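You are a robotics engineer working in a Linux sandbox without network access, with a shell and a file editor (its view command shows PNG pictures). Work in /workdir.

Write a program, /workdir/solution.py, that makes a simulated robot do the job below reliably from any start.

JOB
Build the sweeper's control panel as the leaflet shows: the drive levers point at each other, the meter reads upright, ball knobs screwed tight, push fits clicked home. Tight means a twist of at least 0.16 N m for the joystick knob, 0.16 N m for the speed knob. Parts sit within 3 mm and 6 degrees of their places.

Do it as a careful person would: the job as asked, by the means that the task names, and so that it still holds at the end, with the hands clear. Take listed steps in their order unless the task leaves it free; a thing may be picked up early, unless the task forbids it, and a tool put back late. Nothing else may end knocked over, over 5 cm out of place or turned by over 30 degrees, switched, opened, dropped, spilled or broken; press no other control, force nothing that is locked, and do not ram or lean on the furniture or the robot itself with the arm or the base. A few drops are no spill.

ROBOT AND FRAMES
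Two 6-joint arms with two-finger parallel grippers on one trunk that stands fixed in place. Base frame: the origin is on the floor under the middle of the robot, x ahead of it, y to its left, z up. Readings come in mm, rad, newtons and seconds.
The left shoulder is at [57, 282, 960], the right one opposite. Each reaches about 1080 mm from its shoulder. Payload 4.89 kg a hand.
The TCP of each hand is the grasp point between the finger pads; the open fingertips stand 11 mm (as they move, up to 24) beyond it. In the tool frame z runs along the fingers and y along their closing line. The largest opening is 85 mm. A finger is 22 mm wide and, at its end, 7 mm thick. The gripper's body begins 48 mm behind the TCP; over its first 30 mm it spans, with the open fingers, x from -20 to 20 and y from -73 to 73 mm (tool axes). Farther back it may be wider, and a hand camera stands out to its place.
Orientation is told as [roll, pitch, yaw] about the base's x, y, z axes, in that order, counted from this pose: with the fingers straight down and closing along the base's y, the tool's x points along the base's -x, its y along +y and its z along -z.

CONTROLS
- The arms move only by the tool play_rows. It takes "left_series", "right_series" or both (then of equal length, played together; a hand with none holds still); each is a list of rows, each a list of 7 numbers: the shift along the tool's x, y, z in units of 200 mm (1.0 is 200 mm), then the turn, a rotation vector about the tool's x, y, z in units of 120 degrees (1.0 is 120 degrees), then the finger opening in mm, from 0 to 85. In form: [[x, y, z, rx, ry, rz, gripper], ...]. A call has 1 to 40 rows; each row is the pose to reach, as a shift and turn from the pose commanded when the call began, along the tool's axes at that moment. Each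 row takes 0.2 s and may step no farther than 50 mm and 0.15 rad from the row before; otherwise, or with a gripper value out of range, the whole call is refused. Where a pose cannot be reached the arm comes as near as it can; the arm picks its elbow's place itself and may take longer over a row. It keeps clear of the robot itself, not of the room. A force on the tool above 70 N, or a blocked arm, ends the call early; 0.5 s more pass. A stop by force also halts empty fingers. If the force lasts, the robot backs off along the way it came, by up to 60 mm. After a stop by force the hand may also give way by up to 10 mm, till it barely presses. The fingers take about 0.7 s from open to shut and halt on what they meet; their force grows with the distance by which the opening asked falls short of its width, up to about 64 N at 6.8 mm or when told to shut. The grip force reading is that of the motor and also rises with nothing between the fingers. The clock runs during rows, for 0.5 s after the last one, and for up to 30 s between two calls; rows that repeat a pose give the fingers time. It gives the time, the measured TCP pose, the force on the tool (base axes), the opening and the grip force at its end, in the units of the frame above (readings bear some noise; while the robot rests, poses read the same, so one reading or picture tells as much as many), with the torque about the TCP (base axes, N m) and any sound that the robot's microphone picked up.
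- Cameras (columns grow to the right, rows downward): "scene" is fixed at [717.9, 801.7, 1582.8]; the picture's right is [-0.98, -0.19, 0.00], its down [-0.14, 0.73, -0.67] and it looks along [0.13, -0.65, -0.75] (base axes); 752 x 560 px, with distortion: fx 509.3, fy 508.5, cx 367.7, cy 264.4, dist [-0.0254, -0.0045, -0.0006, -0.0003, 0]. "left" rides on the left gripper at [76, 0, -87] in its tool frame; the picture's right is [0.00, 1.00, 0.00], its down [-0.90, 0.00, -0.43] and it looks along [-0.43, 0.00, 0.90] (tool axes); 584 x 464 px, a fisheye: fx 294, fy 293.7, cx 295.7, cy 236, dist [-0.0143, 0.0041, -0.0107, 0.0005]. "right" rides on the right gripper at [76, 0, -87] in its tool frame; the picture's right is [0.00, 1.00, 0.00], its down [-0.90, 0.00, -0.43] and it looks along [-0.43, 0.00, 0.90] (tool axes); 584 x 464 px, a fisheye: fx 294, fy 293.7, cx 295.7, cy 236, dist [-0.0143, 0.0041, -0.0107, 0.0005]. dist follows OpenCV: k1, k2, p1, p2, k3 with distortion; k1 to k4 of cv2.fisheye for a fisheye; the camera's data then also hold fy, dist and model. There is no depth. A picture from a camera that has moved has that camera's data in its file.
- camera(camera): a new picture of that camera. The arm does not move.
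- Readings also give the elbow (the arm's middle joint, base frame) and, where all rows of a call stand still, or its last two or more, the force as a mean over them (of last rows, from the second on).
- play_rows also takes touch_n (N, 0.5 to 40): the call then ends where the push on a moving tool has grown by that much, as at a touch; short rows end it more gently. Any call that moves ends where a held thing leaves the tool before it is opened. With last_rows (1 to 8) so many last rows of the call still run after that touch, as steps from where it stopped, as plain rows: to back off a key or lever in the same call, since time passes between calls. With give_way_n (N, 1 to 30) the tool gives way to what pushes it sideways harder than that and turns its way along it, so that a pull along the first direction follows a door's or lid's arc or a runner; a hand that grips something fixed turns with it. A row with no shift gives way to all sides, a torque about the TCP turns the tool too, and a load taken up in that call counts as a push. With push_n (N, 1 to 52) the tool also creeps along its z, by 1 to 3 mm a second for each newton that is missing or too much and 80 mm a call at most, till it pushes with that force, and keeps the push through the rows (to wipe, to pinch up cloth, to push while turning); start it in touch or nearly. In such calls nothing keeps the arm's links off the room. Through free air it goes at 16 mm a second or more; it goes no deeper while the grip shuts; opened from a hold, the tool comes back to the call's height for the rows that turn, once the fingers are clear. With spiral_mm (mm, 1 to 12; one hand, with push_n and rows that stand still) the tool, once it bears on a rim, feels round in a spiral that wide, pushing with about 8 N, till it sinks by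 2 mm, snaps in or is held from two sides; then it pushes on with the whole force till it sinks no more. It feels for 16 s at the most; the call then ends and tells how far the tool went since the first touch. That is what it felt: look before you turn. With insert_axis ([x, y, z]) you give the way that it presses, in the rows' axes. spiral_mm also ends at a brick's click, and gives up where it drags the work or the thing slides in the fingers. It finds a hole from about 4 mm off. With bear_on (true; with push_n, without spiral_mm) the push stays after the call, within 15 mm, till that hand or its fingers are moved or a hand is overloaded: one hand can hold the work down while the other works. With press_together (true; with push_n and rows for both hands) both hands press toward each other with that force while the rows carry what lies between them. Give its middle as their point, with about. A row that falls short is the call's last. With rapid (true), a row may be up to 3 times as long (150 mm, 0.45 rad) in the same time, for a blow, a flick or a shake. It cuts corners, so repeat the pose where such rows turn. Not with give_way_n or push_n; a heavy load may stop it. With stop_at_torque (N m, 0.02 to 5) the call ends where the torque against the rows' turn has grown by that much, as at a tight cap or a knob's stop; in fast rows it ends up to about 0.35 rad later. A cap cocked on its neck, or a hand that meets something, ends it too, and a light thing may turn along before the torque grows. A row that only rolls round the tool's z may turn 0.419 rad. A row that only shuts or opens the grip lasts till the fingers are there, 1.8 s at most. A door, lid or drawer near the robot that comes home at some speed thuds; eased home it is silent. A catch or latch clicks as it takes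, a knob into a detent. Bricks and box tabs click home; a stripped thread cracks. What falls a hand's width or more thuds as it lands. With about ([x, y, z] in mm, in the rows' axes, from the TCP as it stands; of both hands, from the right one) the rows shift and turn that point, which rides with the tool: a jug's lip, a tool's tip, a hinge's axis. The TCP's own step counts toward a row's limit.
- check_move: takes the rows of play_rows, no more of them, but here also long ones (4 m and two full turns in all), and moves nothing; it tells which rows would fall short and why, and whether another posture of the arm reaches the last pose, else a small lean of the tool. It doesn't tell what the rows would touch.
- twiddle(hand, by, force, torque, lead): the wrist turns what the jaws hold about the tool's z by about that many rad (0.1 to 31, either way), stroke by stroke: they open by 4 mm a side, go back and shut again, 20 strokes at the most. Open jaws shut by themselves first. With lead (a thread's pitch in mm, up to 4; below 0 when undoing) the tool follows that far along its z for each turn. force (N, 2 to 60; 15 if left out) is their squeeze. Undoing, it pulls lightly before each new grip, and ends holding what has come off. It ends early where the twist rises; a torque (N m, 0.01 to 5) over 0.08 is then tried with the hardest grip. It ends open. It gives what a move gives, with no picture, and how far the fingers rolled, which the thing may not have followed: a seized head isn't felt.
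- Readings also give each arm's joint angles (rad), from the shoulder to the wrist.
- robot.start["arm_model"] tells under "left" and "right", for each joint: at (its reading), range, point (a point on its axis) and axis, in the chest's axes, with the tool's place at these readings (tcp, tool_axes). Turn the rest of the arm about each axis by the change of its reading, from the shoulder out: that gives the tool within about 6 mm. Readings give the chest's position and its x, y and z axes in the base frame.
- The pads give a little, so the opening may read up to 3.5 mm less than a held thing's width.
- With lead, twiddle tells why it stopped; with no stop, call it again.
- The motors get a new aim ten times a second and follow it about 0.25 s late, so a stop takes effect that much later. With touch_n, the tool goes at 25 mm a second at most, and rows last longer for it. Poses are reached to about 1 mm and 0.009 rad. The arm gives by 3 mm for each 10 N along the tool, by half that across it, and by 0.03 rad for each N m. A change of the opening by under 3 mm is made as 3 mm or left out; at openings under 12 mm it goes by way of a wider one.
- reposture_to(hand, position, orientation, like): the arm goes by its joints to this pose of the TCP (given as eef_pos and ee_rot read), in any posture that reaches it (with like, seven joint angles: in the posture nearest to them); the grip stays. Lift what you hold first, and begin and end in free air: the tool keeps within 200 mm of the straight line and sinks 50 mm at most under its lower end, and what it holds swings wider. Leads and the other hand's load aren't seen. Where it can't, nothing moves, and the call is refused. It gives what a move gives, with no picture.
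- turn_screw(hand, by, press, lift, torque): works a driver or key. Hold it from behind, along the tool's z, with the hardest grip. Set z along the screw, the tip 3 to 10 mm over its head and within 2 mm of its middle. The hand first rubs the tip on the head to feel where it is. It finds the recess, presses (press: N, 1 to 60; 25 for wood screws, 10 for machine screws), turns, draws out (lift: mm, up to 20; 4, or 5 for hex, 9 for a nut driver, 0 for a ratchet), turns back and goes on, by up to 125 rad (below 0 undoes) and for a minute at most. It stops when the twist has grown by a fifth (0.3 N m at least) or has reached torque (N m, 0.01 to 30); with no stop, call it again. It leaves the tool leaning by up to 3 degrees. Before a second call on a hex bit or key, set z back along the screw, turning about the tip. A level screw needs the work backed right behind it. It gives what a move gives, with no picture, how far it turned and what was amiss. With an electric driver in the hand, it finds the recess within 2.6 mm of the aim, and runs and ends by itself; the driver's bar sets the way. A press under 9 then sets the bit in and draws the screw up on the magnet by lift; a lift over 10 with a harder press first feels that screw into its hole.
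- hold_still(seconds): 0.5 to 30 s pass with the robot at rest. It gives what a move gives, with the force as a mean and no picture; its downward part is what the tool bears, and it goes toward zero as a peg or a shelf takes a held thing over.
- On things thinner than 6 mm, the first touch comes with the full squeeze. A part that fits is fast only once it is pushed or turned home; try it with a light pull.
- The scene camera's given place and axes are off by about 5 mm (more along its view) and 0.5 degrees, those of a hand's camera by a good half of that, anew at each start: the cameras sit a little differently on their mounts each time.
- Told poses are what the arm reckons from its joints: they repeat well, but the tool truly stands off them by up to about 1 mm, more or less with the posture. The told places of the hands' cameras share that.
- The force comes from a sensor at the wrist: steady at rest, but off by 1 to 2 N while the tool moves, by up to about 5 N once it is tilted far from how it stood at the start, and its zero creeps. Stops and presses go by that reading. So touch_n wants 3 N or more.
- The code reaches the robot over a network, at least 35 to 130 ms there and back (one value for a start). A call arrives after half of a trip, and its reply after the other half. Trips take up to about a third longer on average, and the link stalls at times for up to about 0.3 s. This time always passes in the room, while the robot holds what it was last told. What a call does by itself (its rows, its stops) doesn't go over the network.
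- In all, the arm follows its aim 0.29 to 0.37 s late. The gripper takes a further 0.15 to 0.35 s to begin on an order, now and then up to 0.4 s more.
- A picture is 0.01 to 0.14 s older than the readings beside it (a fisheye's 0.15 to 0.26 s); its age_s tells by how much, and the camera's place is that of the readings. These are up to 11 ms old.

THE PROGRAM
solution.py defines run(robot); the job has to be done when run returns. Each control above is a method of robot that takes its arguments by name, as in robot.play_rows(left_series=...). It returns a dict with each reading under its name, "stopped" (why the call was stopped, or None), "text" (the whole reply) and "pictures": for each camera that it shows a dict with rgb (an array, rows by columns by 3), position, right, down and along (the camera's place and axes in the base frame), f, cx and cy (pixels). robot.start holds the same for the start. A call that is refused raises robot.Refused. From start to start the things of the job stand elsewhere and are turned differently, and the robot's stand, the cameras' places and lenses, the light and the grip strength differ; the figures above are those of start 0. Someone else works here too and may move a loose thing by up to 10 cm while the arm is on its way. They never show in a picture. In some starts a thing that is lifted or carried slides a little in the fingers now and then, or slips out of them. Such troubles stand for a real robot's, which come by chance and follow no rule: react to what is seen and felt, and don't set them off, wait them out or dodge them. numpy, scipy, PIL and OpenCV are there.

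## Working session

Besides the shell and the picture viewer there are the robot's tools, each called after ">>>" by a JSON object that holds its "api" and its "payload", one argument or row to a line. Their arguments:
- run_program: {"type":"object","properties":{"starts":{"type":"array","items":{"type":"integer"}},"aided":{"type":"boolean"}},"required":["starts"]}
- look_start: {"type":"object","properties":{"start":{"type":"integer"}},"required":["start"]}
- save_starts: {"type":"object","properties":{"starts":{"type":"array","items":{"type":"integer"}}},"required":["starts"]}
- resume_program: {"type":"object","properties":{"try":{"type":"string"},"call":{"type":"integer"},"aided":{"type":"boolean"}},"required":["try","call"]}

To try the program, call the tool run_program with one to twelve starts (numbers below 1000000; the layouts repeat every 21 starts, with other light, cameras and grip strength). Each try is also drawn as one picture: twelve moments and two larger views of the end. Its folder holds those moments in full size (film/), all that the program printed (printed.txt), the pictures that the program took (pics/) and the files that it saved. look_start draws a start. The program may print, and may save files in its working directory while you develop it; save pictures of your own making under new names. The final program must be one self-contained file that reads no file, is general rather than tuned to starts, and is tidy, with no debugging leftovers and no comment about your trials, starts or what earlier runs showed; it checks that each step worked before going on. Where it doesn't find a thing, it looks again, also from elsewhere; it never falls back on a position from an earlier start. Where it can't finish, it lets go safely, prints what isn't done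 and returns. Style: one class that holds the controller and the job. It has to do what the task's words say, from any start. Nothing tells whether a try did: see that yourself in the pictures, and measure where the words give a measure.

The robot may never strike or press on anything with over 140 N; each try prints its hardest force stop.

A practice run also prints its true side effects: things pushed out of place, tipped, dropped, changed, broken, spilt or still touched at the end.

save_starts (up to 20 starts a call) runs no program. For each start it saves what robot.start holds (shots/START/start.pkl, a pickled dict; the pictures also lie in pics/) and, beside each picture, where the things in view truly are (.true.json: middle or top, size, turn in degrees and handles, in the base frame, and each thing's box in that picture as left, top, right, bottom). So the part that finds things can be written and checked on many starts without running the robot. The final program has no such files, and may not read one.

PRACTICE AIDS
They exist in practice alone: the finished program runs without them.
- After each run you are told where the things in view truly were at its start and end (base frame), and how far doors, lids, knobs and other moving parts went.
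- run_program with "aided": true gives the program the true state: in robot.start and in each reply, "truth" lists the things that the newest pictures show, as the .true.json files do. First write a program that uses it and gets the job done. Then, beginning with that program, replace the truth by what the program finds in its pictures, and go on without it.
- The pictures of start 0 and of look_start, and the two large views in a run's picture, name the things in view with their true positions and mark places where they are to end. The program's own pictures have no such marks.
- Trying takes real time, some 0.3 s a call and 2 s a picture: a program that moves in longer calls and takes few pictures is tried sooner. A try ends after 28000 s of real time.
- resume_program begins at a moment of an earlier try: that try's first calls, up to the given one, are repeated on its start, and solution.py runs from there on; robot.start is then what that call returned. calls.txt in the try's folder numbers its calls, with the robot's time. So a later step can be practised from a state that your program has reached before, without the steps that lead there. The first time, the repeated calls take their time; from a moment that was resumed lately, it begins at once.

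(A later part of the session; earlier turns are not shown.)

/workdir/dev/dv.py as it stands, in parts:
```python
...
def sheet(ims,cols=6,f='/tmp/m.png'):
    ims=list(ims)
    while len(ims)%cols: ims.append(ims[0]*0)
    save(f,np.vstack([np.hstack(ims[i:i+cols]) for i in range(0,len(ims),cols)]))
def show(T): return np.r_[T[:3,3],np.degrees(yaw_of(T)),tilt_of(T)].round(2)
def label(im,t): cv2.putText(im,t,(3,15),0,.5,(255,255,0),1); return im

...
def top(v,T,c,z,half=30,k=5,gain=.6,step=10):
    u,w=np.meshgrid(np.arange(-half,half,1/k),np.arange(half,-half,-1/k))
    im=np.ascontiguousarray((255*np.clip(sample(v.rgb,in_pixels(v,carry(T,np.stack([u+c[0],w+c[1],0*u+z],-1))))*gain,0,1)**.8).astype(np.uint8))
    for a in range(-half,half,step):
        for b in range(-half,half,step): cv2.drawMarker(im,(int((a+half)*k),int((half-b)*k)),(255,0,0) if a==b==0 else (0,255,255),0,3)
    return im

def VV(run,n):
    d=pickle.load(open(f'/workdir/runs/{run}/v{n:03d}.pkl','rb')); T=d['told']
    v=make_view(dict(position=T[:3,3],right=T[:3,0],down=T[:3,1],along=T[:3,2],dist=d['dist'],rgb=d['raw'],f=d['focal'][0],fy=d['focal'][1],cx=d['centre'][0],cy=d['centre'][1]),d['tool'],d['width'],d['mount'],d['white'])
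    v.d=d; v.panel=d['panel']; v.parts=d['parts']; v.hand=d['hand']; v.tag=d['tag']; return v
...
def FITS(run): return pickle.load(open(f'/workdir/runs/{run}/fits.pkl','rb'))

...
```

```bash
cd /workdir/dev; cat src/70_job.py; cat dv.py; cat h_dev.py
```

```text
    # ------------------------------------------------------------ handling

    def park(self, hand):
        T = tool_at((540, 520 * SIDE[hand], 1050))
        if gap(self.tool(hand), T)[0] > 20:
            self.travel(hand, T, 85)

    def take_turn(self, hand):
        """Gets the other hand out of the way."""
        self.park(OTHER[hand])

    @staticmethod
    def hands_for(point):
        return HANDS if point[1] > 0 else HANDS[::-1]

    def pick_up(self, part, step, just_found):
        """Takes a part by a hold that suits where it goes; returns the plan."""
        for _ in range(3):
            plan = self.plan_for(part, step)
            hand, hold = plan.hand, plan.hold
            standoff = self.standoff(part.kind, hold)
            self.take_turn(hand)
            part.shunned.append(part.pose @ hold.pose)
            self.travel(hand, backed(part.pose @ hold.pose, standoff), hold.width + PICK_SLACK)
            fit = self.measure(hand, part, [self.look(hand)])
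            if fit.support < (0.25 if fit.agreement > 0.85 else 0.4):
                if fit.seen > 15 and (fit.agreement < 0.25 or not just_found):
                    raise Trouble("it is not where it was")
                fit.pose = part.pose
            part.shunned.pop()
            distance, angle = gap(fit.pose, part.pose)
            part.pose = fit.pose
            if distance < 6 and angle < 10 and self.reaches(hand, part.pose @ hold.pose, 0):
                break
        if in_slot(part) and tilt_of(part.pose) < 4:
            part.slot = part.pose
        T, rise, squash = part.pose @ hold.pose, self.way_out(part), 6 * part.kind.soft
        part.shunned.append(T)
        self.settle(hand, backed(T, standoff), 1.5)
        unloaded = self.force(hand)[2]
        if not self.slide(hand, T):
            raise Trouble("the fingers met something on their way to it")
        self.settle(hand, T, 0.8)
        self.grip(hand, hold.width - 9 - squash, 3 + squash)
        if not self.gripping(hand) or not -6 - 1.5 * squash < self.width(hand) - hold.width < 3.5:
            raise Trouble(f"the fingers closed to {self.width(hand):.0f} mm on it")
        part.shunned.pop()
        part.hand, part.hold, self.held[hand] = hand, hold, part
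        part.state, part.in_hand = "held", inverse(self.tool(hand)) @ part.pose
        part.in_hand[1, 3] -= carry(part.in_hand, hold.point)[1]
        plan.stuck = not self.lift(hand, T, rise, unloaded)
        return plan

    def lift(self, hand, T, rise, unloaded):
        """Lifts a part that is gripped at a pose, without the rack that it stands in; tells whether it came free."""
        part = self.held[hand]
        if part.kind.hidden and 4 < tilt_of(part.pose) < 15:
            straighten = np.r_[0, 0, 0, np.degrees(np.cross(part.pose[:3, 2], UP))]
            T = nudged(T, straighten, carry(part.pose, UP * part.kind.hidden / 2))
            self.slide(hand, self.within_reach(hand, T), 12.0)
        free = any(self.slide(hand, shifted(T, UP * rise), 20.0) for _ in range(2))
        if free and part.rack and unloaded - self.force(hand)[2] > HEAVIEST:
            self.slide(hand, T, 20.0)
            return False
        return free

    def let_go(self, hand, state):
        part = self.held[hand]
        part.pose, part.state, self.held[hand] = self.pose_now(part), state, None
        self.grip(hand, part.hold.width + DROP_SLACK)
        self.withdraw(hand, self.standoff(part.kind, part.hold))

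    def withdraw(self, hand, distance):
        self.slide(hand, self.within_reach(hand, backed(self.tool(hand), distance)), 12.0)

    def lower(self, hand, distance, touch):
        self.slide(hand, shifted(self.tool(hand), -UP * distance), touch)

    def hover(self, hand, spot):
        """The tool pose in which the held part hangs over a place."""
        part = self.held[hand]
        return shifted(spot.pose, UP * (spot.depth + 12 + 8 * part.kind.large)) @ inverse(part.in_hand)

    def aim(self, hand, spot, doubtful):
        """Brings the held part over a place and looks at both; returns the place as seen from there."""
        part = self.held[hand]
        self.travel(hand, self.within_reach(hand, self.hover(hand, spot)))
        views = [self.look(hand)]
        fit = self.measure_in_hand(hand, views)
        if part.kind.large and spot.depth and (doubtful or fit.moved or fit.support < 0.75):
            fit = self.measure_in_hand(hand, views + self.side_views(hand))
        if fit.support > 0.4 and not part.kind.soft:
            part.in_hand = inverse(self.tool(hand)) @ fit.pose
        if spot.final:
            return altered(spot, pose=self.drift(hand, views[0], spot.pose[:3, 3]) @ spot.pose)
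        return spot

    def insert(self, hand, spot):
        """Lowers the held part into a place, feeling for it where it bears on a rim; tells whether it went in."""
        part = self.held[hand]

        def short():
            return self.pose_now(part)[2, 3] - spot.pose[2, 3] - spot.rest

        enough = min((spot.depth - spot.rest) / 2, 6 + spot.free) if spot.depth else 12
        T = spot.pose @ inverse(part.in_hand)
        self.follow(hand, [shifted(T, UP * (spot.depth + 6))])
        self.slide(hand, shifted(T, UP * (spot.rest - 6)), 5.0 if spot.depth else 3.5)
        spirals = 0
        while short() > enough:
            before = short()
            self.lower(hand, before + 6, 9.0)
            if short() > max(before - 1.5, enough):
                if spirals == 2:
                    return False
                spirals += 1
                self.play(hand, [self.tool(hand)] * 3, push_n=10, spiral_mm=2 + 2 * spirals,
                          insert_axis=[float(x) for x in -self.tool(hand)[2, :3]])
        if spot.depth or short() > 2:
            self.lower(hand, short() + 6, 8.0 if spot.depth else 3.5)
        return np.hypot(*(self.pose_now(part) - spot.pose)[:2, 3]) < 7

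    def put(self, hand, spot, doubtful=False):
        """Brings the held part into a place and keeps hold of it; returns the place as it was seen."""
        for again in False, True, True:
            seen = self.aim(hand, spot, doubtful or again)
            if self.insert(hand, seen):
                return seen
            self.slide(hand, self.hover(hand, seen), 20.0)
        raise Trouble("it does not go in")

    def set_aside(self, hand):
        """Sets the held part down on the bench, or back into its block, and lets go of it."""
        part = self.held[hand]
        hold, twist = altered(part.hold, pose=inverse(part.in_hand)), self.twist_at(hand, self.tool(hand))
        for places in self.ways_down(part, self.middle_of(part)):
            spot = self.choose_place(hand, part, part.hold, places(hand, hold), np.degrees(twist))[1]
            if spot is not None:
                if self.insert(hand, self.aim(hand, spot, True)):
                    self.let_go(hand, "unsure")
                    return
                self.slide(hand, self.hover(hand, spot), 20.0)

    def release(self, hand):
        """Lowers the held part till it bears on something, and lets go of it."""
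        part = self.held[hand]
        self.lower(hand, carry(self.pose_now(part), part.kind.body.points)[:, 2].min() - BENCH_Z + 4, 4.0)
        self.let_go(hand, "unsure")

    def back_off(self, hand):
        if self.opening[hand] < 85:
            self.grip(hand, max(self.opening[hand], self.width(hand) + DROP_SLACK * self.gripping(hand)))
            self.withdraw(hand, 35)

    def clear_up(self):
        """After a trouble, sets down what is held and draws the hands back."""
        for hand in HANDS:
            for action in self.set_aside, self.release:
                if self.held[hand] is not None:
                    self.attempt(action, hand)
            self.attempt(self.back_off, hand)

    def attempt(self, action, *arguments):
        """Runs an action; returns what kept it from its end, or None."""
        try:
            action(*arguments)
        except (Trouble, self.robot.Refused, ValueError, LookupError, cv2.error) as trouble:
            return trouble
        return None

    # ------------------------------------------------------------ fitting

    def press_on(self, part):
        """Presses a part home with the fingertips; tells whether it clicked."""
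        presses = sorted(part.kind.presses, key=lambda press: press.cost)
        for hand, press in product(self.hands_for(part.pose[:3, 3]), presses):
            T = part.pose @ press.pose
            if (all(self.reaches(hand, shifted(T, UP * z)) for z in (-16, 20))
                    and abs(self.twist_at(hand, T)) < 1.7
                    and clearance(self.hand_spheres(hand, T, press.width), self.obstacles(hand, part)) > 3):
                self.take_turn(hand)
                self.travel(hand, shifted(T, UP * 20))
                self.grip(hand, press.width)
                self.slide(hand, shifted(T, -UP * 6), 4.0)
                clicked = self.push(hand, 52, 8.0)
                self.slide(hand, shifted(T, UP * 25), 12.0)
                return clicked
        return False

    def screw_tight(self, hand):
        """Turns a knob down its thread till the twist has risen; tells whether it has."""
        for _ in range(5):
            stopped = self.call("twiddle", hand=hand, by=31, force=25, torque=KNOB_TWIST, lead=1.25)["stopped"]
            if stopped:
                return "torque asked for" in stopped
        return False

    def fasten(self, hand, step):
        """Screws or pushes the held part home; tells whether that worked."""
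        if step.fastening == "screw":
            return self.screw_tight(hand)
        if step.fastening == "click":
            return self.push(hand, 46, 1.0)
        if not step.free:
            self.push(hand, 12, 8.0)
        return True

    def inspect(self, hand, part, view):
        """Fits a part that should sit at its place to a picture."""
        body = among(part.kind.body, self.boxes(hand))
        fit = fit_pose([view], body, part.pose, freedoms(1, 1, 4, 1, 2 * (part.kind.fold > 0)), (10, 5, 3, 2),
                       self.blinds(hand, [view], part, part.pose))
        fit.pose = inverse(self.drift(hand, view, part.pose[:3, 3])) @ fit.pose
        return fit

    def sits(self, hand, T, step, slack=0.0):
        """Whether a pose is that of a step's place."""
        for goal in self.goals(hand, step):
            off = inverse(goal.pose) @ T
            turned = gap(goal.pose, T)[1] if step.kind.fold else tilt_of(off)
            if np.hypot(*off[:2, 3]) < 3 + slack and -6 < off[2, 3] < 3 + slack and turned < 5 + slack:
                return True
        return False

    def install(self, part, step, plan):
        """Puts the held part into its place, makes it fast and checks that."""
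        hand = plan.hand
        if plan.stuck:
            spot = min(self.goals(hand, step), key=lambda goal: gap(goal.pose, part.pose)[1])
        else:
            spot = self.put(hand, plan.place, tilt_of(part.pose) > 6)
        fast = self.fasten(hand, step)
        self.let_go(hand, "ready")
        part.pose = spot.pose
        if step.fastening != "click" or not self.clicked():
            fit = self.inspect(hand, part, self.look(hand))
            if (step.fastening != "click" or part.kind.large) and (
                    fit.support < 0.5 or not self.sits(hand, fit.pose, step, 0.5 if fast else 4)):
                raise Trouble("it does not sit in its place")
        if not (self.press_on(part) if step.fastening == "click" and not self.clicked() else fast or self.clicked()):
            raise Trouble("it is not fast")
        part.state = "fitted"

    def advance(self, part, step):
        """Takes a part up once, and fits it or leaves it in a better pose for that."""
        unsure = part.state != "ready"
        if unsure:
            self.seek(part, step)
            self.seek_jostled(part)
            if step.fastening == "plain" and self.sits(self.hands_for(part.pose[:3, 3])[0], part.pose, step, -0.5):
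                part.state = "fitted"
                return
        plan = self.pick_up(part, step, unsure)
        if plan.stuck and not self.sits(plan.hand, part.pose, step, step.depth):
            part.shunned.append(part.pose @ plan.hold.pose)
            self.let_go(plan.hand, "unsure")
            raise Trouble("it is stuck")
        if plan.place.final or plan.stuck:
            self.install(part, step, plan)
        else:
            seen = self.put(plan.hand, plan.place, True)
            self.let_go(plan.hand, "ready" if tilt_of(seen.pose) < 5 and not part.kind.ball else "lost")
            part.pose = seen.pose

    def recover(self, part, step):
        """Frees the hands after a trouble, and notes what is no longer known.

        A ball knob that may have rolled is taken to lie on its top, so that it is turned over till its hole shows.
        """
        self.clear_up()
        if self.panel_state == "unsure":
            self.attempt(self.follow_panel)
        part.setbacks += 1
        if part.state == "ready":
            part.state = "unsure"
        if part.kind.ball and part.hold is not None:
            part.pose = frame(carry(part.pose, UP * part.kind.level) + UP * part.kind.level, FINGERS_DOWN)
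        if step.fastening == "click" and self.clicked():
            part.state, part.pose = "fitted", self.panel[HANDS[0]] @ step.place

    def do_step(self, step):
        """Does one step of the leaflet, taking a part up again as often as that needs."""
        self.sounds, self.panel_state, trouble = "", "known", None
        free = [part for part in self.parts if part.kind is step.kind and part.state != "fitted"]
        if not free:
            raise Trouble("it is not to be found")
        free.sort(key=lambda part: part.slot[0, 3])
        for _ in range(3 * TRIES):
            part = min(free, key=lambda part: part.setbacks // 3)
            if part.setbacks >= TRIES:
                break
            trouble = self.attempt(self.advance, part, step)
            if trouble is not None:
                print(f"{step.name}: {trouble}")
                self.recover(part, step)
            if part.state == "fitted":
                part.step = step
                return
        raise Trouble(trouble or "it does not come into a pose to be fitted from")

    def review(self):
        """Looks at the seals again, which only lie in their places, and fits anew what has been moved."""
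        for part in [part for part in self.parts if part.kind.name == "seal"]:
            hand = self.hands_for(part.pose[:3, 3])[0]
            views = self.look_round(hand, self.middle_of(part), count=2, leans=(15, 25, 35), distances=(200, 260, 320))
            fit = max((self.inspect(hand, part, view) for view in views), key=lambda fit: fit.support * fit.seen)
            if fit.support < 0.5 or not self.sits(hand, fit.pose, part.step, -0.8):
                part.state = "unsure"
                self.do_step(part.step)
< truncated lines 310-327 >
...anelBuilder(robot).build()
import sys,pickle,glob,time; sys.path.insert(0,'/workdir')
exec(''.join(open(f).read() for f in sorted(glob.glob('/workdir/dev/src/*.py'))))
from geo0 import save,load,loadpng,rays
np.set_printoptions(precision=2,suppress=True,linewidth=200)
BA=np.array([[-0.24,0.14,1.26,-0.16,0.06,-0.46],[-0.9,-0.19,1.73,0.35,-0.01,-0.34]])
_st=pickle.load(open('/workdir/shots/0/start.pkl','rb'))
def told(p): return frame(p['position'],np.column_stack([p['right'],p['down'],p['along']]))
MOUNT=inverse(PanelBuilder(Record(start=_st)).tool('left'))@told(_st['pictures']['left'])
def V0(n,run='005_start0',w=85):
    f=glob.glob(f'/workdir/runs/{run}/{n:03d}_*.pkl')[0]; p=load(f); r='right' in f
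    return make_view(p,told(p)@inverse(MOUNT),w,BA[int(r)],np.array([150,145,143.]) if r else np.array([125,120,118.]))
def draw(view,body,T,size=300,blind=None,half=None,reach=2):
    c=in_pixels(view,carry(T,body.middle)); px=in_pixels(view,carry(T,body.points))
    h=half or max(np.abs(px-c).max()*1.15,15); k=size/(2*h)
    M=np.array([[-k,0,k*c[0]+size/2],[0,-k,k*c[1]+size/2]])
    im=cv2.warpAffine((255*np.clip(view.rgb*.6,0,1)**.6).astype(np.uint8),M,(size,size),flags=cv2.INTER_CUBIC)
    e=outline(view,body,T,view.blind if blind is None else blind)
    if len(e.points):
        t,n,ok=find_edges(view,e,T,reach)
        for q,o in zip(in_pixels(view,carry(T,e.points)),ok): cv2.circle(im,tuple(np.round((M@[*q,1])*4).astype(int)),4,(0,255,0) if o else (255,0,255),-1,shift=2)
    return im
def sheet(ims,cols=6,f='/tmp/m.png'):
    ims=list(ims)
    while len(ims)%cols: ims.append(ims[0]*0)
    save(f,np.vstack([np.hstack(ims[i:i+cols]) for i in range(0,len(ims),cols)]))
def show(T): return np.r_[T[:3,3],np.degrees(yaw_of(T)),tilt_of(T)].round(2)
def label(im,t): cv2.putText(im,t,(3,15),0,.5,(255,255,0),1); return im

def sidev(v,T,x0,x1,z0,z1,k=4,step=10,gain=1.0):
    u,z=np.meshgrid(np.arange(x0,x1,1/k),np.arange(z1,z0,-1/k))
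    im=(255*np.clip(sample(v.rgb,in_pixels(v,carry(T,np.stack([u,0*u,z],-1))))*gain,0,1)**.5).astype(np.uint8)
    im=np.ascontiguousarray(im)
    for a in range(int(np.ceil(x0/step))*step,int(x1),step):
        for b in range(int(np.ceil(z0/step))*step,int(z1),step):
            cv2.drawMarker(im,(int((a-x0)*k),int((z1-b)*k)),(255,0,0) if a%50==0 and b%50==0 else (0,255,255),0,5 if a%50==0 and b%50==0 else 2)
    return im

_D={}
def D8(n):
    if n not in _D:
        d=pickle.load(open(f'/workdir/runs/008_start{n}/data.pkl','rb')); c=pickle.load(open('/workdir/dev/cal008.pkl','rb'))[n]
        vs=[make_view(v['pic'],v['tool'],85,c[v['hand']][0],c[v['hand']][1]) for v in d['views']]
        tr={}
        for v in d['views']:
            for t in v['truth']: tr[(t['name'],round(t['centre'][0]/8),round(t['centre'][1]/8))]=t
        T=[]
        for t in tr.values():
            if not any(o['name']==t['name'] and np.hypot(*np.subtract(o['centre'],t['centre'])[:2])<10 for o in T): T.append(t)
        _D[n]=Record(views=vs,truth=T,panel={h:c[h][2] for h in HANDS},start=d['start'])
    return _D[n]
NAMES={'light switch':'light','battery meter':'meter','horn button':'horn','key switch':'lock','power outlet':'outlet','ignition key':'key','outlet cover':'cover','joystick boot':'boot','lever seal':'seal','speed knob':'speed','joystick knob':'joystick','brake handle':'brake','broom knob':'broom','drive lever':'lever','hand rest':'rest','grab bar':'bar'}
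def true_pose(t):
    k=NAMES.get(t['name']); T=upright(*t['centre'][:2],t['foot_top_z'][0],np.radians(t['yaw']))
    if k=='lever': T=T@frame((-60,0,0.3),turn([0,np.radians(2),0]))
    return k,T
def refine_shape(make,p0,obs,iters=5,names=None,sig=3.0):
    """obs: list of [views,T,freedom,blinds]"""
    p=np.array(p0,float)
    for it in range(iters):
        body=make(*p); alts=[make(*(p+d)) for d in np.eye(len(p))*0.3]
        H=np.eye(len(p))/sig**2; g=(p-np.array(p0))/sig**2; sup=[]
        for o in obs:
            vs,T,fr,bl=o
            f=fit_pose(vs,body,T,fr,(4,2) if it else (8,4,2),bl); o[1]=T=f.pose; sup.append(f.support)
            if f.support<0.3: continue
            Js,Jp,E=[],[],[]
            for v,b in zip(vs,bl or [v.blind for v in vs]):
                e=outline(v,body,T,b,1.5)
                if len(e.points)<5: continue
                tg,nm,ok=find_edges(v,e,T,3); at=in_pixels(v,carry(T,e.points))
                err=((at-tg)*nm).sum(1); J=np.zeros((len(at),len(p)))
                for j,a in enumerate(alts):
                    e2=outline(v,a,T,b,0.5)
                    if len(e2.points)==0: continue
                    a2,_,n2=edge_normals(v,e2,T); dd=np.linalg.norm(at[:,None]-a2[None],axis=2)+3*(1-nm@n2.T)+9*(e.colour[:,None]!=e2.colour[None]); i=dd.argmin(1)
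                    ok&=dd.min(1)<1.8; J[:,j]=((a2[i]-at)*n2[i]).sum(1)/0.3
                piv=carry(T,body.middle)
                Q=np.column_stack([((in_pixels(v,carry(nudged(T,c*0.01,piv),e.points))-at)*nm).sum(1)*100 for c in fr.T])
                Js.append(J[ok]);Jp.append(Q[ok]);E.append(err[ok])
            if not Js: continue
            J,Q,E=np.vstack(Js),np.vstack(Jp),np.concatenate(E); w=0.2/(1+(E/1.2)**2)**2
            A=np.linalg.inv(Q.T@(Q*w[:,None])+np.eye(Q.shape[1])); B=J.T@(Q*w[:,None])
            H+=J.T@(J*w[:,None])-B@A@B.T; g+=J.T@(w*E)-B@A@(Q.T@(w*E))
        p=p-np.clip(np.linalg.solve(H,g),-3,3)
    print('  support',np.round(np.percentile(sup,[10,50]),2),len(sup),'p',p.round(1).tolist(),'sd',np.sqrt(np.diag(np.linalg.inv(H))).round(1).tolist(),flush=True)
    return p

def top(v,T,c,z,half=30,k=5,gain=.6,step=10):
    u,w=np.meshgrid(np.arange(-half,half,1/k),np.arange(half,-half,-1/k))
    im=np.ascontiguousarray((255*np.clip(sample(v.rgb,in_pixels(v,carry(T,np.stack([u+c[0],w+c[1],0*u+z],-1))))*gain,0,1)**.8).astype(np.uint8))
    for a in range(-half,half,step):
        for b in range(-half,half,step): cv2.drawMarker(im,(int((a+half)*k),int((half-b)*k)),(255,0,0) if a==b==0 else (0,255,255),0,3)
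    return im

def VV(run,n):
    d=pickle.load(open(f'/workdir/runs/{run}/v{n:03d}.pkl','rb')); T=d['told']
    v=make_view(dict(position=T[:3,3],right=T[:3,0],down=T[:3,1],along=T[:3,2],dist=d['dist'],rgb=d['raw'],f=d['focal'][0],fy=d['focal'][1],cx=d['centre'][0],cy=d['centre'][1]),d['tool'],d['width'],d['mount'],d['white'])
    v.d=d; v.panel=d['panel']; v.parts=d['parts']; v.hand=d['hand']; v.tag=d['tag']; return v
def crop(v,p,half=60,size=360,gain=.6):
    c=in_pixels(v,p); k=size/(2*half); M=np.array([[-k,0,k*c[0]+size/2],[0,-k,k*c[1]+size/2]])
    return cv2.warpAffine((255*np.clip(v.rgb*gain,0,1)**.6).astype(np.uint8),M,(size,size),flags=cv2.INTER_CUBIC)
def FITS(run): return pickle.load(open(f'/workdir/runs/{run}/fits.pkl','rb'))

def rel(A,B):
    D=inverse(A)@B; return np.r_[D[:3,3],np.degrees(rotvec_of(D))].round(1)

ST=_st
def rebuild(run,n):
    """builder in the state of view n"""
    d=pickle.load(open(f'/workdir/runs/{run}/v{n:03d}.pkl','rb')); b=PanelBuilder(Record(start=ST))
    b.panel={h:d['panel'] for h in HANDS}
    b.fixtures={k:((KEY_BLOCK if k=='key' else RACKS[k].body),T) for k,T in d['fixtures'].items()}
    for k,X,s in d['parts']:
        b.parts.append(new_part(KINDS[k],X)); b.parts[-1].state=s if s!='held' else 'lost'
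    b.d=d; return b
import pickle, traceback, time
np.set_printoptions(precision=1,suppress=True,linewidth=200)
def show(T): return np.r_[T[:3,3],np.degrees(yaw_of(T)),tilt_of(T)].round(1)
def rel(A,B):
    D=inverse(A)@B; return np.r_[D[:3,3],np.degrees(rotvec_of(D))].round(1)
LOG=open('log.txt','w')
def log(*a):
    import re
    LOG.write(re.sub(r' +',' ',' '.join(map(str,a))).replace('[ ','[').replace('. ',' ').replace('.]',']')+'\n'); LOG.flush()
class Capped(Exception): pass
class Dev(PanelBuilder):
    until=1e9
    def follow_rack(self,hand):
        r=super().follow_rack(hand); log(" rack",r,show(self.fixtures[hand][1])); self.mark("RACK"*r); return r
    tag=''; n=0; calls=0; loud=False; fits=[]; goal=None; marks=[]
    def mark(self,m): self.marks.append(m)
    def look(self,hand):
        if self.state['time']>self.until and not any(self.held.values()): raise Capped()
        cam=self.robot.camera; got={}
        class R:
            def camera(_,camera): got.update(cam(camera=camera)); return got
        real,self.robot=self.robot,R()
        try: v=super().look(hand)
        finally: self.robot=real
        self.n+=1; self.calls+=1; v.n=self.n; v.truth=self.truth=got.get('truth')
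        pickle.dump(dict(truth=v.truth,hand=hand,tag=self.tag,raw=v.raw,told=v.told,dist=v.dist,focal=v.focal,centre=v.centre,tool=v.tool,width=self.width(hand),mount=self.mount[hand],white=self.white[hand],panel=self.panel[hand],
            fixtures={k:T for k,(_,T) in self.fixtures.items()},call=self.calls,parts=[(p.kind.name,self.pose_now(p),p.state) for p in self.parts]),open(f'v{self.n:03d}.pkl','wb'))
        return v
    def note(self,what,name,f,T0,more=''):
        log(f' {what} v{self.n} d={rel(T0,f.pose)} n{f.seen} s {f.support:.2f}',f'a {f.agreement:.2f}' if hasattr(f,'agreement') else '',more)
        self.fits.append((what,name,self.n,f.pose,T0)); pickle.dump(self.fits,open('fits.pkl','wb'))
    def measure(self,hand,part,views,*a,**k):
        f=super().measure(hand,part,views,*a,**k); self.note('measure',part.kind.name,f,part.pose); return f
    def inspect(self,hand,part,view):
        f=super().inspect(hand,part,view); G=min(self.goals(hand,part.step or [q for q in LEAFLET if q.name==self.tag][0]),key=lambda g:gap(g.pose,f.pose)[1])
        self.note('after',part.kind.name,f,G.pose); return f
    def measure_in_hand(self,hand,views):
        T=self.pose_now(self.held[hand]); f=super().measure_in_hand(hand,views)
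        if len(views)>1: self.mark('side')
        self.note('inhand',self.held[hand].kind.name,f,T,f'w {self.width(hand)} tilt {180-tilt_of(views[0].tool):.0f} views {len(views)}'+(' MOVED' if f.moved else '')); return f
    def attempt(self,action,*a):
        t=super().attempt(action,*a)
        if t is not None:
            log(' TROUBLE',action.__name__,repr(t))
            if not isinstance(t,Trouble): log(''.join(traceback.format_tb(t.__traceback__)[-4:])); self.mark('EXC')
        return t
    def plan_for(self,part,step):
        t=time.process_time(); p=super().plan_for(part,step); self.goal=None; T=part.pose@p.hold.pose
        log(f' plan {p.hand} part {show(part.pose)} tool {T[:3,3]} z {T[:3,2]*10} w{p.hold.width} pt{p.hold.point} -> {"GOAL" if p.place.final else "via"} {show(p.place.pose)} depth {p.place.depth} cost {p.cost:.0f} cpu {time.process_time()-t:.1f}')
        if not p.place.final: self.mark('via')
        return p
    def find_lying(self,hand,views,part,step,point,reach):
        t=time.process_time(); f=super().find_lying(hand,views,part,step,point,reach)
        log(f' lying v{[v.n for v in views]} at {point} reach {reach:.0f}: {show(f.pose)} mid {carry(f.pose,part.kind.body.middle)} merit {f.merit:.2f} s {f.support:.2f} n{f.seen} cpu {time.process_time()-t:.0f}')
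        self.fits.append(('lying',part.kind.name,[v.n for v in views],f.pose,(point,reach,step.name,part.slot))); pickle.dump(self.fits,open('fits.pkl','wb'))
        return f
    def seek(self,part,step):
        self.mark('seek'); self.goal=None; log(' seek',self.calls); super().seek(part,step); log(' found',show(part.pose))
    def measure_panel(self,hand,view,near):
        f=super().measure_panel(hand,view,near); P=self.panel[hand]; d=carry(inverse(P),carry(f.pose@inverse(P),near))-carry(inverse(P),near)
        if np.abs(d).max()>1.2 or f.support<0.6: log(f' panel d={d} yaw {rel(P,f.pose)[5]} n{f.seen} s {f.support:.2f}')
        return f
    def insert(self,hand,spot):
        self.goal=spot.pose; return super().insert(hand,spot)
    def aim(self,hand,spot,doubtful):
        if self.drops.get(self.tag): self.drop=self.drops[self.tag].pop(0)
        return super().aim(hand,spot,doubtful)
    drops={}
    def lift(self,hand,T,rise,unloaded):
        part=self.held[hand]
        if self.tips.get(self.tag):
            k=self.tips[self.tag].pop(0); self.mark('tipped')
            T2=nudged(shifted(T,UP*10),np.r_[0,0,0,k*part.pose[:3,0]],carry(part.pose,UP*20)); self.slide(hand,self.within_reach(hand,T2),12.0)
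            self.grip(hand,self.width(hand)+30)
        r=super().lift(hand,T,rise,unloaded)
        if part.rack or not r: log(f' lift tilt {tilt_of(part.pose):.1f} weight {unloaded-self.force(hand)[2]:.1f} free {r}')
        if not r: self.mark('STUCK')
        return r
    tips={}
    def push(self,hand,*a):
        self.peak=0; r=super().push(hand,*a); self.mark(f'p{self.peak:.0f}'); log(' push',a,round(self.peak)); return r
    def press_on(self,part):
        self.mark('T'); log(' thumb'); return super().press_on(part)
    drop=None
    def follow(self,hand,path,opening=None,rest=1):
        if self.drop is not None and self.held[hand] is not None:
            rows,last=[],self.tool(hand)
            for T in path: rows+=self.line(last,T,25.0); last=T
            k=int(self.drop*len(rows)); self.drop=None; first=max(k-2,0)
            if first: super().follow(hand,rows[:first],rest=0)
            self.open_from=k-first; self.mark('forced'); rows=rows[first:k+4]
            self.play(hand,self.line(self.tool(hand),rows[0],48.0)+rows[1:]+rows[-1:]*2)
        super().follow(hand,path,opening,rest)
    open_from=None
    def call(self,control,**a):
        if self.open_from is not None:
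            h='left' if 'left_series' in a else 'right'; self.opening[h]=min(85,self.width(h)+16+10*self.held[h].kind.soft)
            for row in a[h+'_series'][self.open_from:]: row[6]=self.opening[h]
            self.open_from=None
        r=super().call(control,**a); self.calls+=1
        extra=[l.split('; the commanded')[0].replace('the force on the tool changed by as much as was asked','touch').replace('it sank and bears again, or is held from two sides','sank').replace(' hand)',')').replace('tool went since the first touch','went').replace('stopped in row','row') for l in r['text'].splitlines() if not l.startswith(('left_','right_','chest','time')) and 'joints allow' not in l and 'stops so far' not in l]
        h=a.get('hand') or ('left' if 'left_series' in a else 'right'); opts=' '.join(f'{k[:5]}={v:.3g}' for k,v in a.items() if np.isscalar(v) and k!='hand')
        self.peak=max(getattr(self,'peak',0),self.force(h)[2])
        if 'spiral_mm' in a: self.mark('sp')
        for key,m in (('snap','!'),('thud','THUD'),('limit','70N'),('left the tool','DROP'),('crack','CRACK')):
            if key in ' '.join(extra): self.mark(m)
        if extra or self.loud:
            where=rel(self.goal,self.pose_now(self.held[h])) if self.held[h] and self.goal is not None else self.tool(h)[:3,3]
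            log(f' [{self.calls} {r["time"]:.0f}s] {control[:4]} {opts} {where} F {self.force(h)} w {self.width(h)} g {r[h+"_grip_force"]}',' | '.join(extra))
        return r
```

```bash
cd /workdir/dev; export OMP_NUM_THREADS=1 OPENBLAS_NUM_THREADS=1; for s in 112 110 109; do echo == $s; ./lg.sh 029_start$s 'key switch' 220; done; ls ../runs/029_start112 | grep -v '^v[0-9]'; grep -n -i "lock" src/30_models.py
```

```text
== 112
== key switch 87 163
 plan right part [704.2 -436.4 750 -90 0 ] tool [704.2 -436.4 797.3] z [0 0 -10] w31 pt(0, 0, 30) -> GOAL [759.1 34.6 768 -81.7 0 ] depth 22 cost 2 cpu 0.2
 measure v22 d=[0.3 1.2 0 0 0 33 ] n73 s 0.63 a 0.99 
 plan right part [705.4 -436.7 750 -57 0 ] tool [705.4 -436.7 797.3] z [0 0 -10] w31 pt(0, 0, 30) -> GOAL [759.1 34.6 768 -81.7 0 ] depth 22 cost 4 cpu 0.2
 measure v23 d=[-0.2 -0.6 0 0 0 0.8] n73 s 0.70 a 0.99 
 inhand v24 d=[0.6 0.5 0.2 -0 0 -1.3] n60 s 0.37 w 31.2 tilt 0 views 1
 [102 191s] play touch=5 [-0.4 -0.1 1.2 0.1 0 0 ] F [0.5 0.5 1.7] w 30.7 g 57.8 touch
 [103 192s] play touch=8 [-0.4 0.1 1.1 0.1 0 0 ] F [0.3 0.4 2.8] w 30.7 g 57.6 touch
 [104 194s] play [0.1 0.5 -0.1 0.1 0 0.1] F [-3.6 -3.2 15.4] w 30.7 g 57.5 heard: snap
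 push (46, 1.0) 15
== 110
== key switch 105 231
 plan right part [704.6 -446.3 750 -90 0 ] tool [704.6 -446.3 797.3] z [0 0 -10] w31 pt(0, 0, 30) -> GOAL [769.8 58.9 768 -89.4 0 ] depth 22 cost 3 cpu 0.2
 measure v30 d=[0.6 0.9 0 0 0 -17.6] n72 s 0.68 a 0.99 
 plan right part [705.5 -446.9 750 -107.6 0 ] tool [705.5 -446.9 797.3] z [0 0 -10] w31 pt(0, 0, 30) -> GOAL [769.8 58.9 768 -89.4 0 ] depth 22 cost 1 cpu 0.1
 measure v31 d=[0.3 -0.2 0 0 0 0.2] n74 s 0.69 a 0.99 
 inhand v32 d=[-0.3 0.2 0.4 0.2 0.1 -0.6] n58 s 0.76 w 31.6 tilt 0 views 1
 [116 254s] play touch=5 [-0.1 0.3 2 0 0.1 -0.1] F [0.1 -0.3 1.5] w 31.6 g 39.8 touch
 [117 255s] play touch=8 [-0.1 0.4 2 0 0.1 -0.1] F [-0.2 -0.4 1.7] w 31.6 g 39.7 touch
 [118 257s] play [0.4 0.7 0.6 0.2 0.1 -0.2] F [-2.5 -2.1 14.6] w 31.6 g 40.2 heard: snap
 push (46, 1.0) 15
== 109
== key switch 108 233
 plan right part [671.7 -427.6 750 -90 0 ] tool [671.7 -427.6 797.3] z [0 0 -10] w31 pt(0, 0, 30) -> GOAL [750.3 48.6 768 -83.7 0 ] depth 22 cost 2 cpu 0.3
 measure v30 d=[0.5 0.9 0 0 0 0.3] n72 s 0.74 a 0.99 
 inhand v31 d=[-0.7 0.1 -0.2 -0.1 0.1 2.6] n59 s 0.87 w 32.1 tilt 0 views 1
 [118 255s] play touch=5 [0.9 0.3 1.6 -0.3 -0.3 -0.1] F [0.2 0.9 1.4] w 32.1 g 33.8 touch
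 [119 256s] play touch=8 [0.6 0.6 1.5 -0.3 -0.2 -0.1] F [0 1 2.2] w 32.1 g 34.2 touch
 [120 258s] play [1 0.6 0.4 -0.1 -0.2 -0.1] F [-2.7 -2.1 15.4] w 32.1 g 34.3 heard: snap
 push (46, 1.0) 15
calls.txt
film
film.png
fits.pkl
log.txt
pics
printed.txt
solution.py
28:    light=shape(block("black", 22, 38, 0, 22), block("black", 26.2, 44, 22, 31.2),
29:                block("green", 18.8, 34.4, 31.2, 35.3)),
30:    meter=shape(drum("black", 25.8, 0, 24), drum("black", 29.1, 24, 33.2), block("display", 38.6, 22.2, 33.2, 33.5),
31:                block("red", 8, 4, 33.2, 33.4, (0, 22))),
33:    lock=shape(drum("mirror", 11.8, 0, 22), drum("mirror", 15.5, 22, 30.8), drum("metal", 15.5, 30.8, 31),
34:               block("slot", 7.6, 2.6, 31, 31.1)),
37:    key=shape(block("brass", 7.2, 2, 0, 15.5), cushion("orange", 23.7, 7.6, 15.5, 41.5, 1.8)),
44:    brake=shape(block("red", 25, 16, 0, 20), cushion("red", 45, 16.5, 20, 34.2, 2.5)),
46:    lever=shape(block("mirror", 16, 16, 0, 39.5),
54:PANEL_TOP = shape(block("grey", 570, 240, -40, 0), block("label", 160, 40, 0, 0.05, (-35, 45)),
55:                  block("hole", 23.4, 39, 0, 0.05, (-245, -5)),
58:PANEL_STEMS = shape(*[block("steel", 26, 38.5, 0, 5, (x, 0)) for x in (-170, 100)],
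62:                    block("steel", 14, 3.5, 0, 44, (-245, -90)))
96:    """Where a block can be pinched, as point, width, and a direction along (True) or across which the fingers close."""
118:    lock=rounds((26.5, 31), (11, 23.6)) + endwise(31),
155:    new_kind("lock", 31, holds((0, 0, 30), all_round(31), 9, 23.5), thumbs((0, 0, 31), all_round(12)), fold=2),
186:                         (KINDS["rest"], upright(70.5, 120, 6))], body=shape(block("wood", 200, 174, 0, 40, (70, 60)))),
188:                 body=shape(block("wood", 320, 130, 0, 32, (0, 35)))))
189:KEY_BLOCK = shape(block("wood", 50, 50, 0, 18))
225:    new_step("key switch", "lock", "click", -35, -42, -22, 22),
```

```bash
cd /workdir/dev; export OMP_NUM_THREADS=1 OPENBLAS_NUM_THREADS=1; cat > t57.py <<'E'
from dv import *
ims=[]
for s in (112,110,109,108):
    run=f'029_start{s}'
    for w,name,n,T,T0 in FITS(run):
        if name=='lock' and w in('measure','inhand'):
            v=VV(run,n); ims.append(label(top(v,T,(0,0),31,20,6),f'{s} {w} {n} {show(T)[3]:.1f}'))
    for w,name,n,T,T0 in FITS(run):
        if name=='key' and w=='inhand':
            v=VV(run,n); L=[X for k,X,st in v.parts if k=='lock'][0]; ims.append(label(top(v,L,(0,0),31,20,6),f'{s} key {n}')); break
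sheet(ims,4)
E
python t57.py; cat ../runs/029_start112/printed.txt | tail -60 | cut -c1-250; ls /workdir/shots
```

```text
done seal:sp
0
1
10
11
12
13
14
15
16
17
18
19
2
20
3
4
5
6
7
8
9
```

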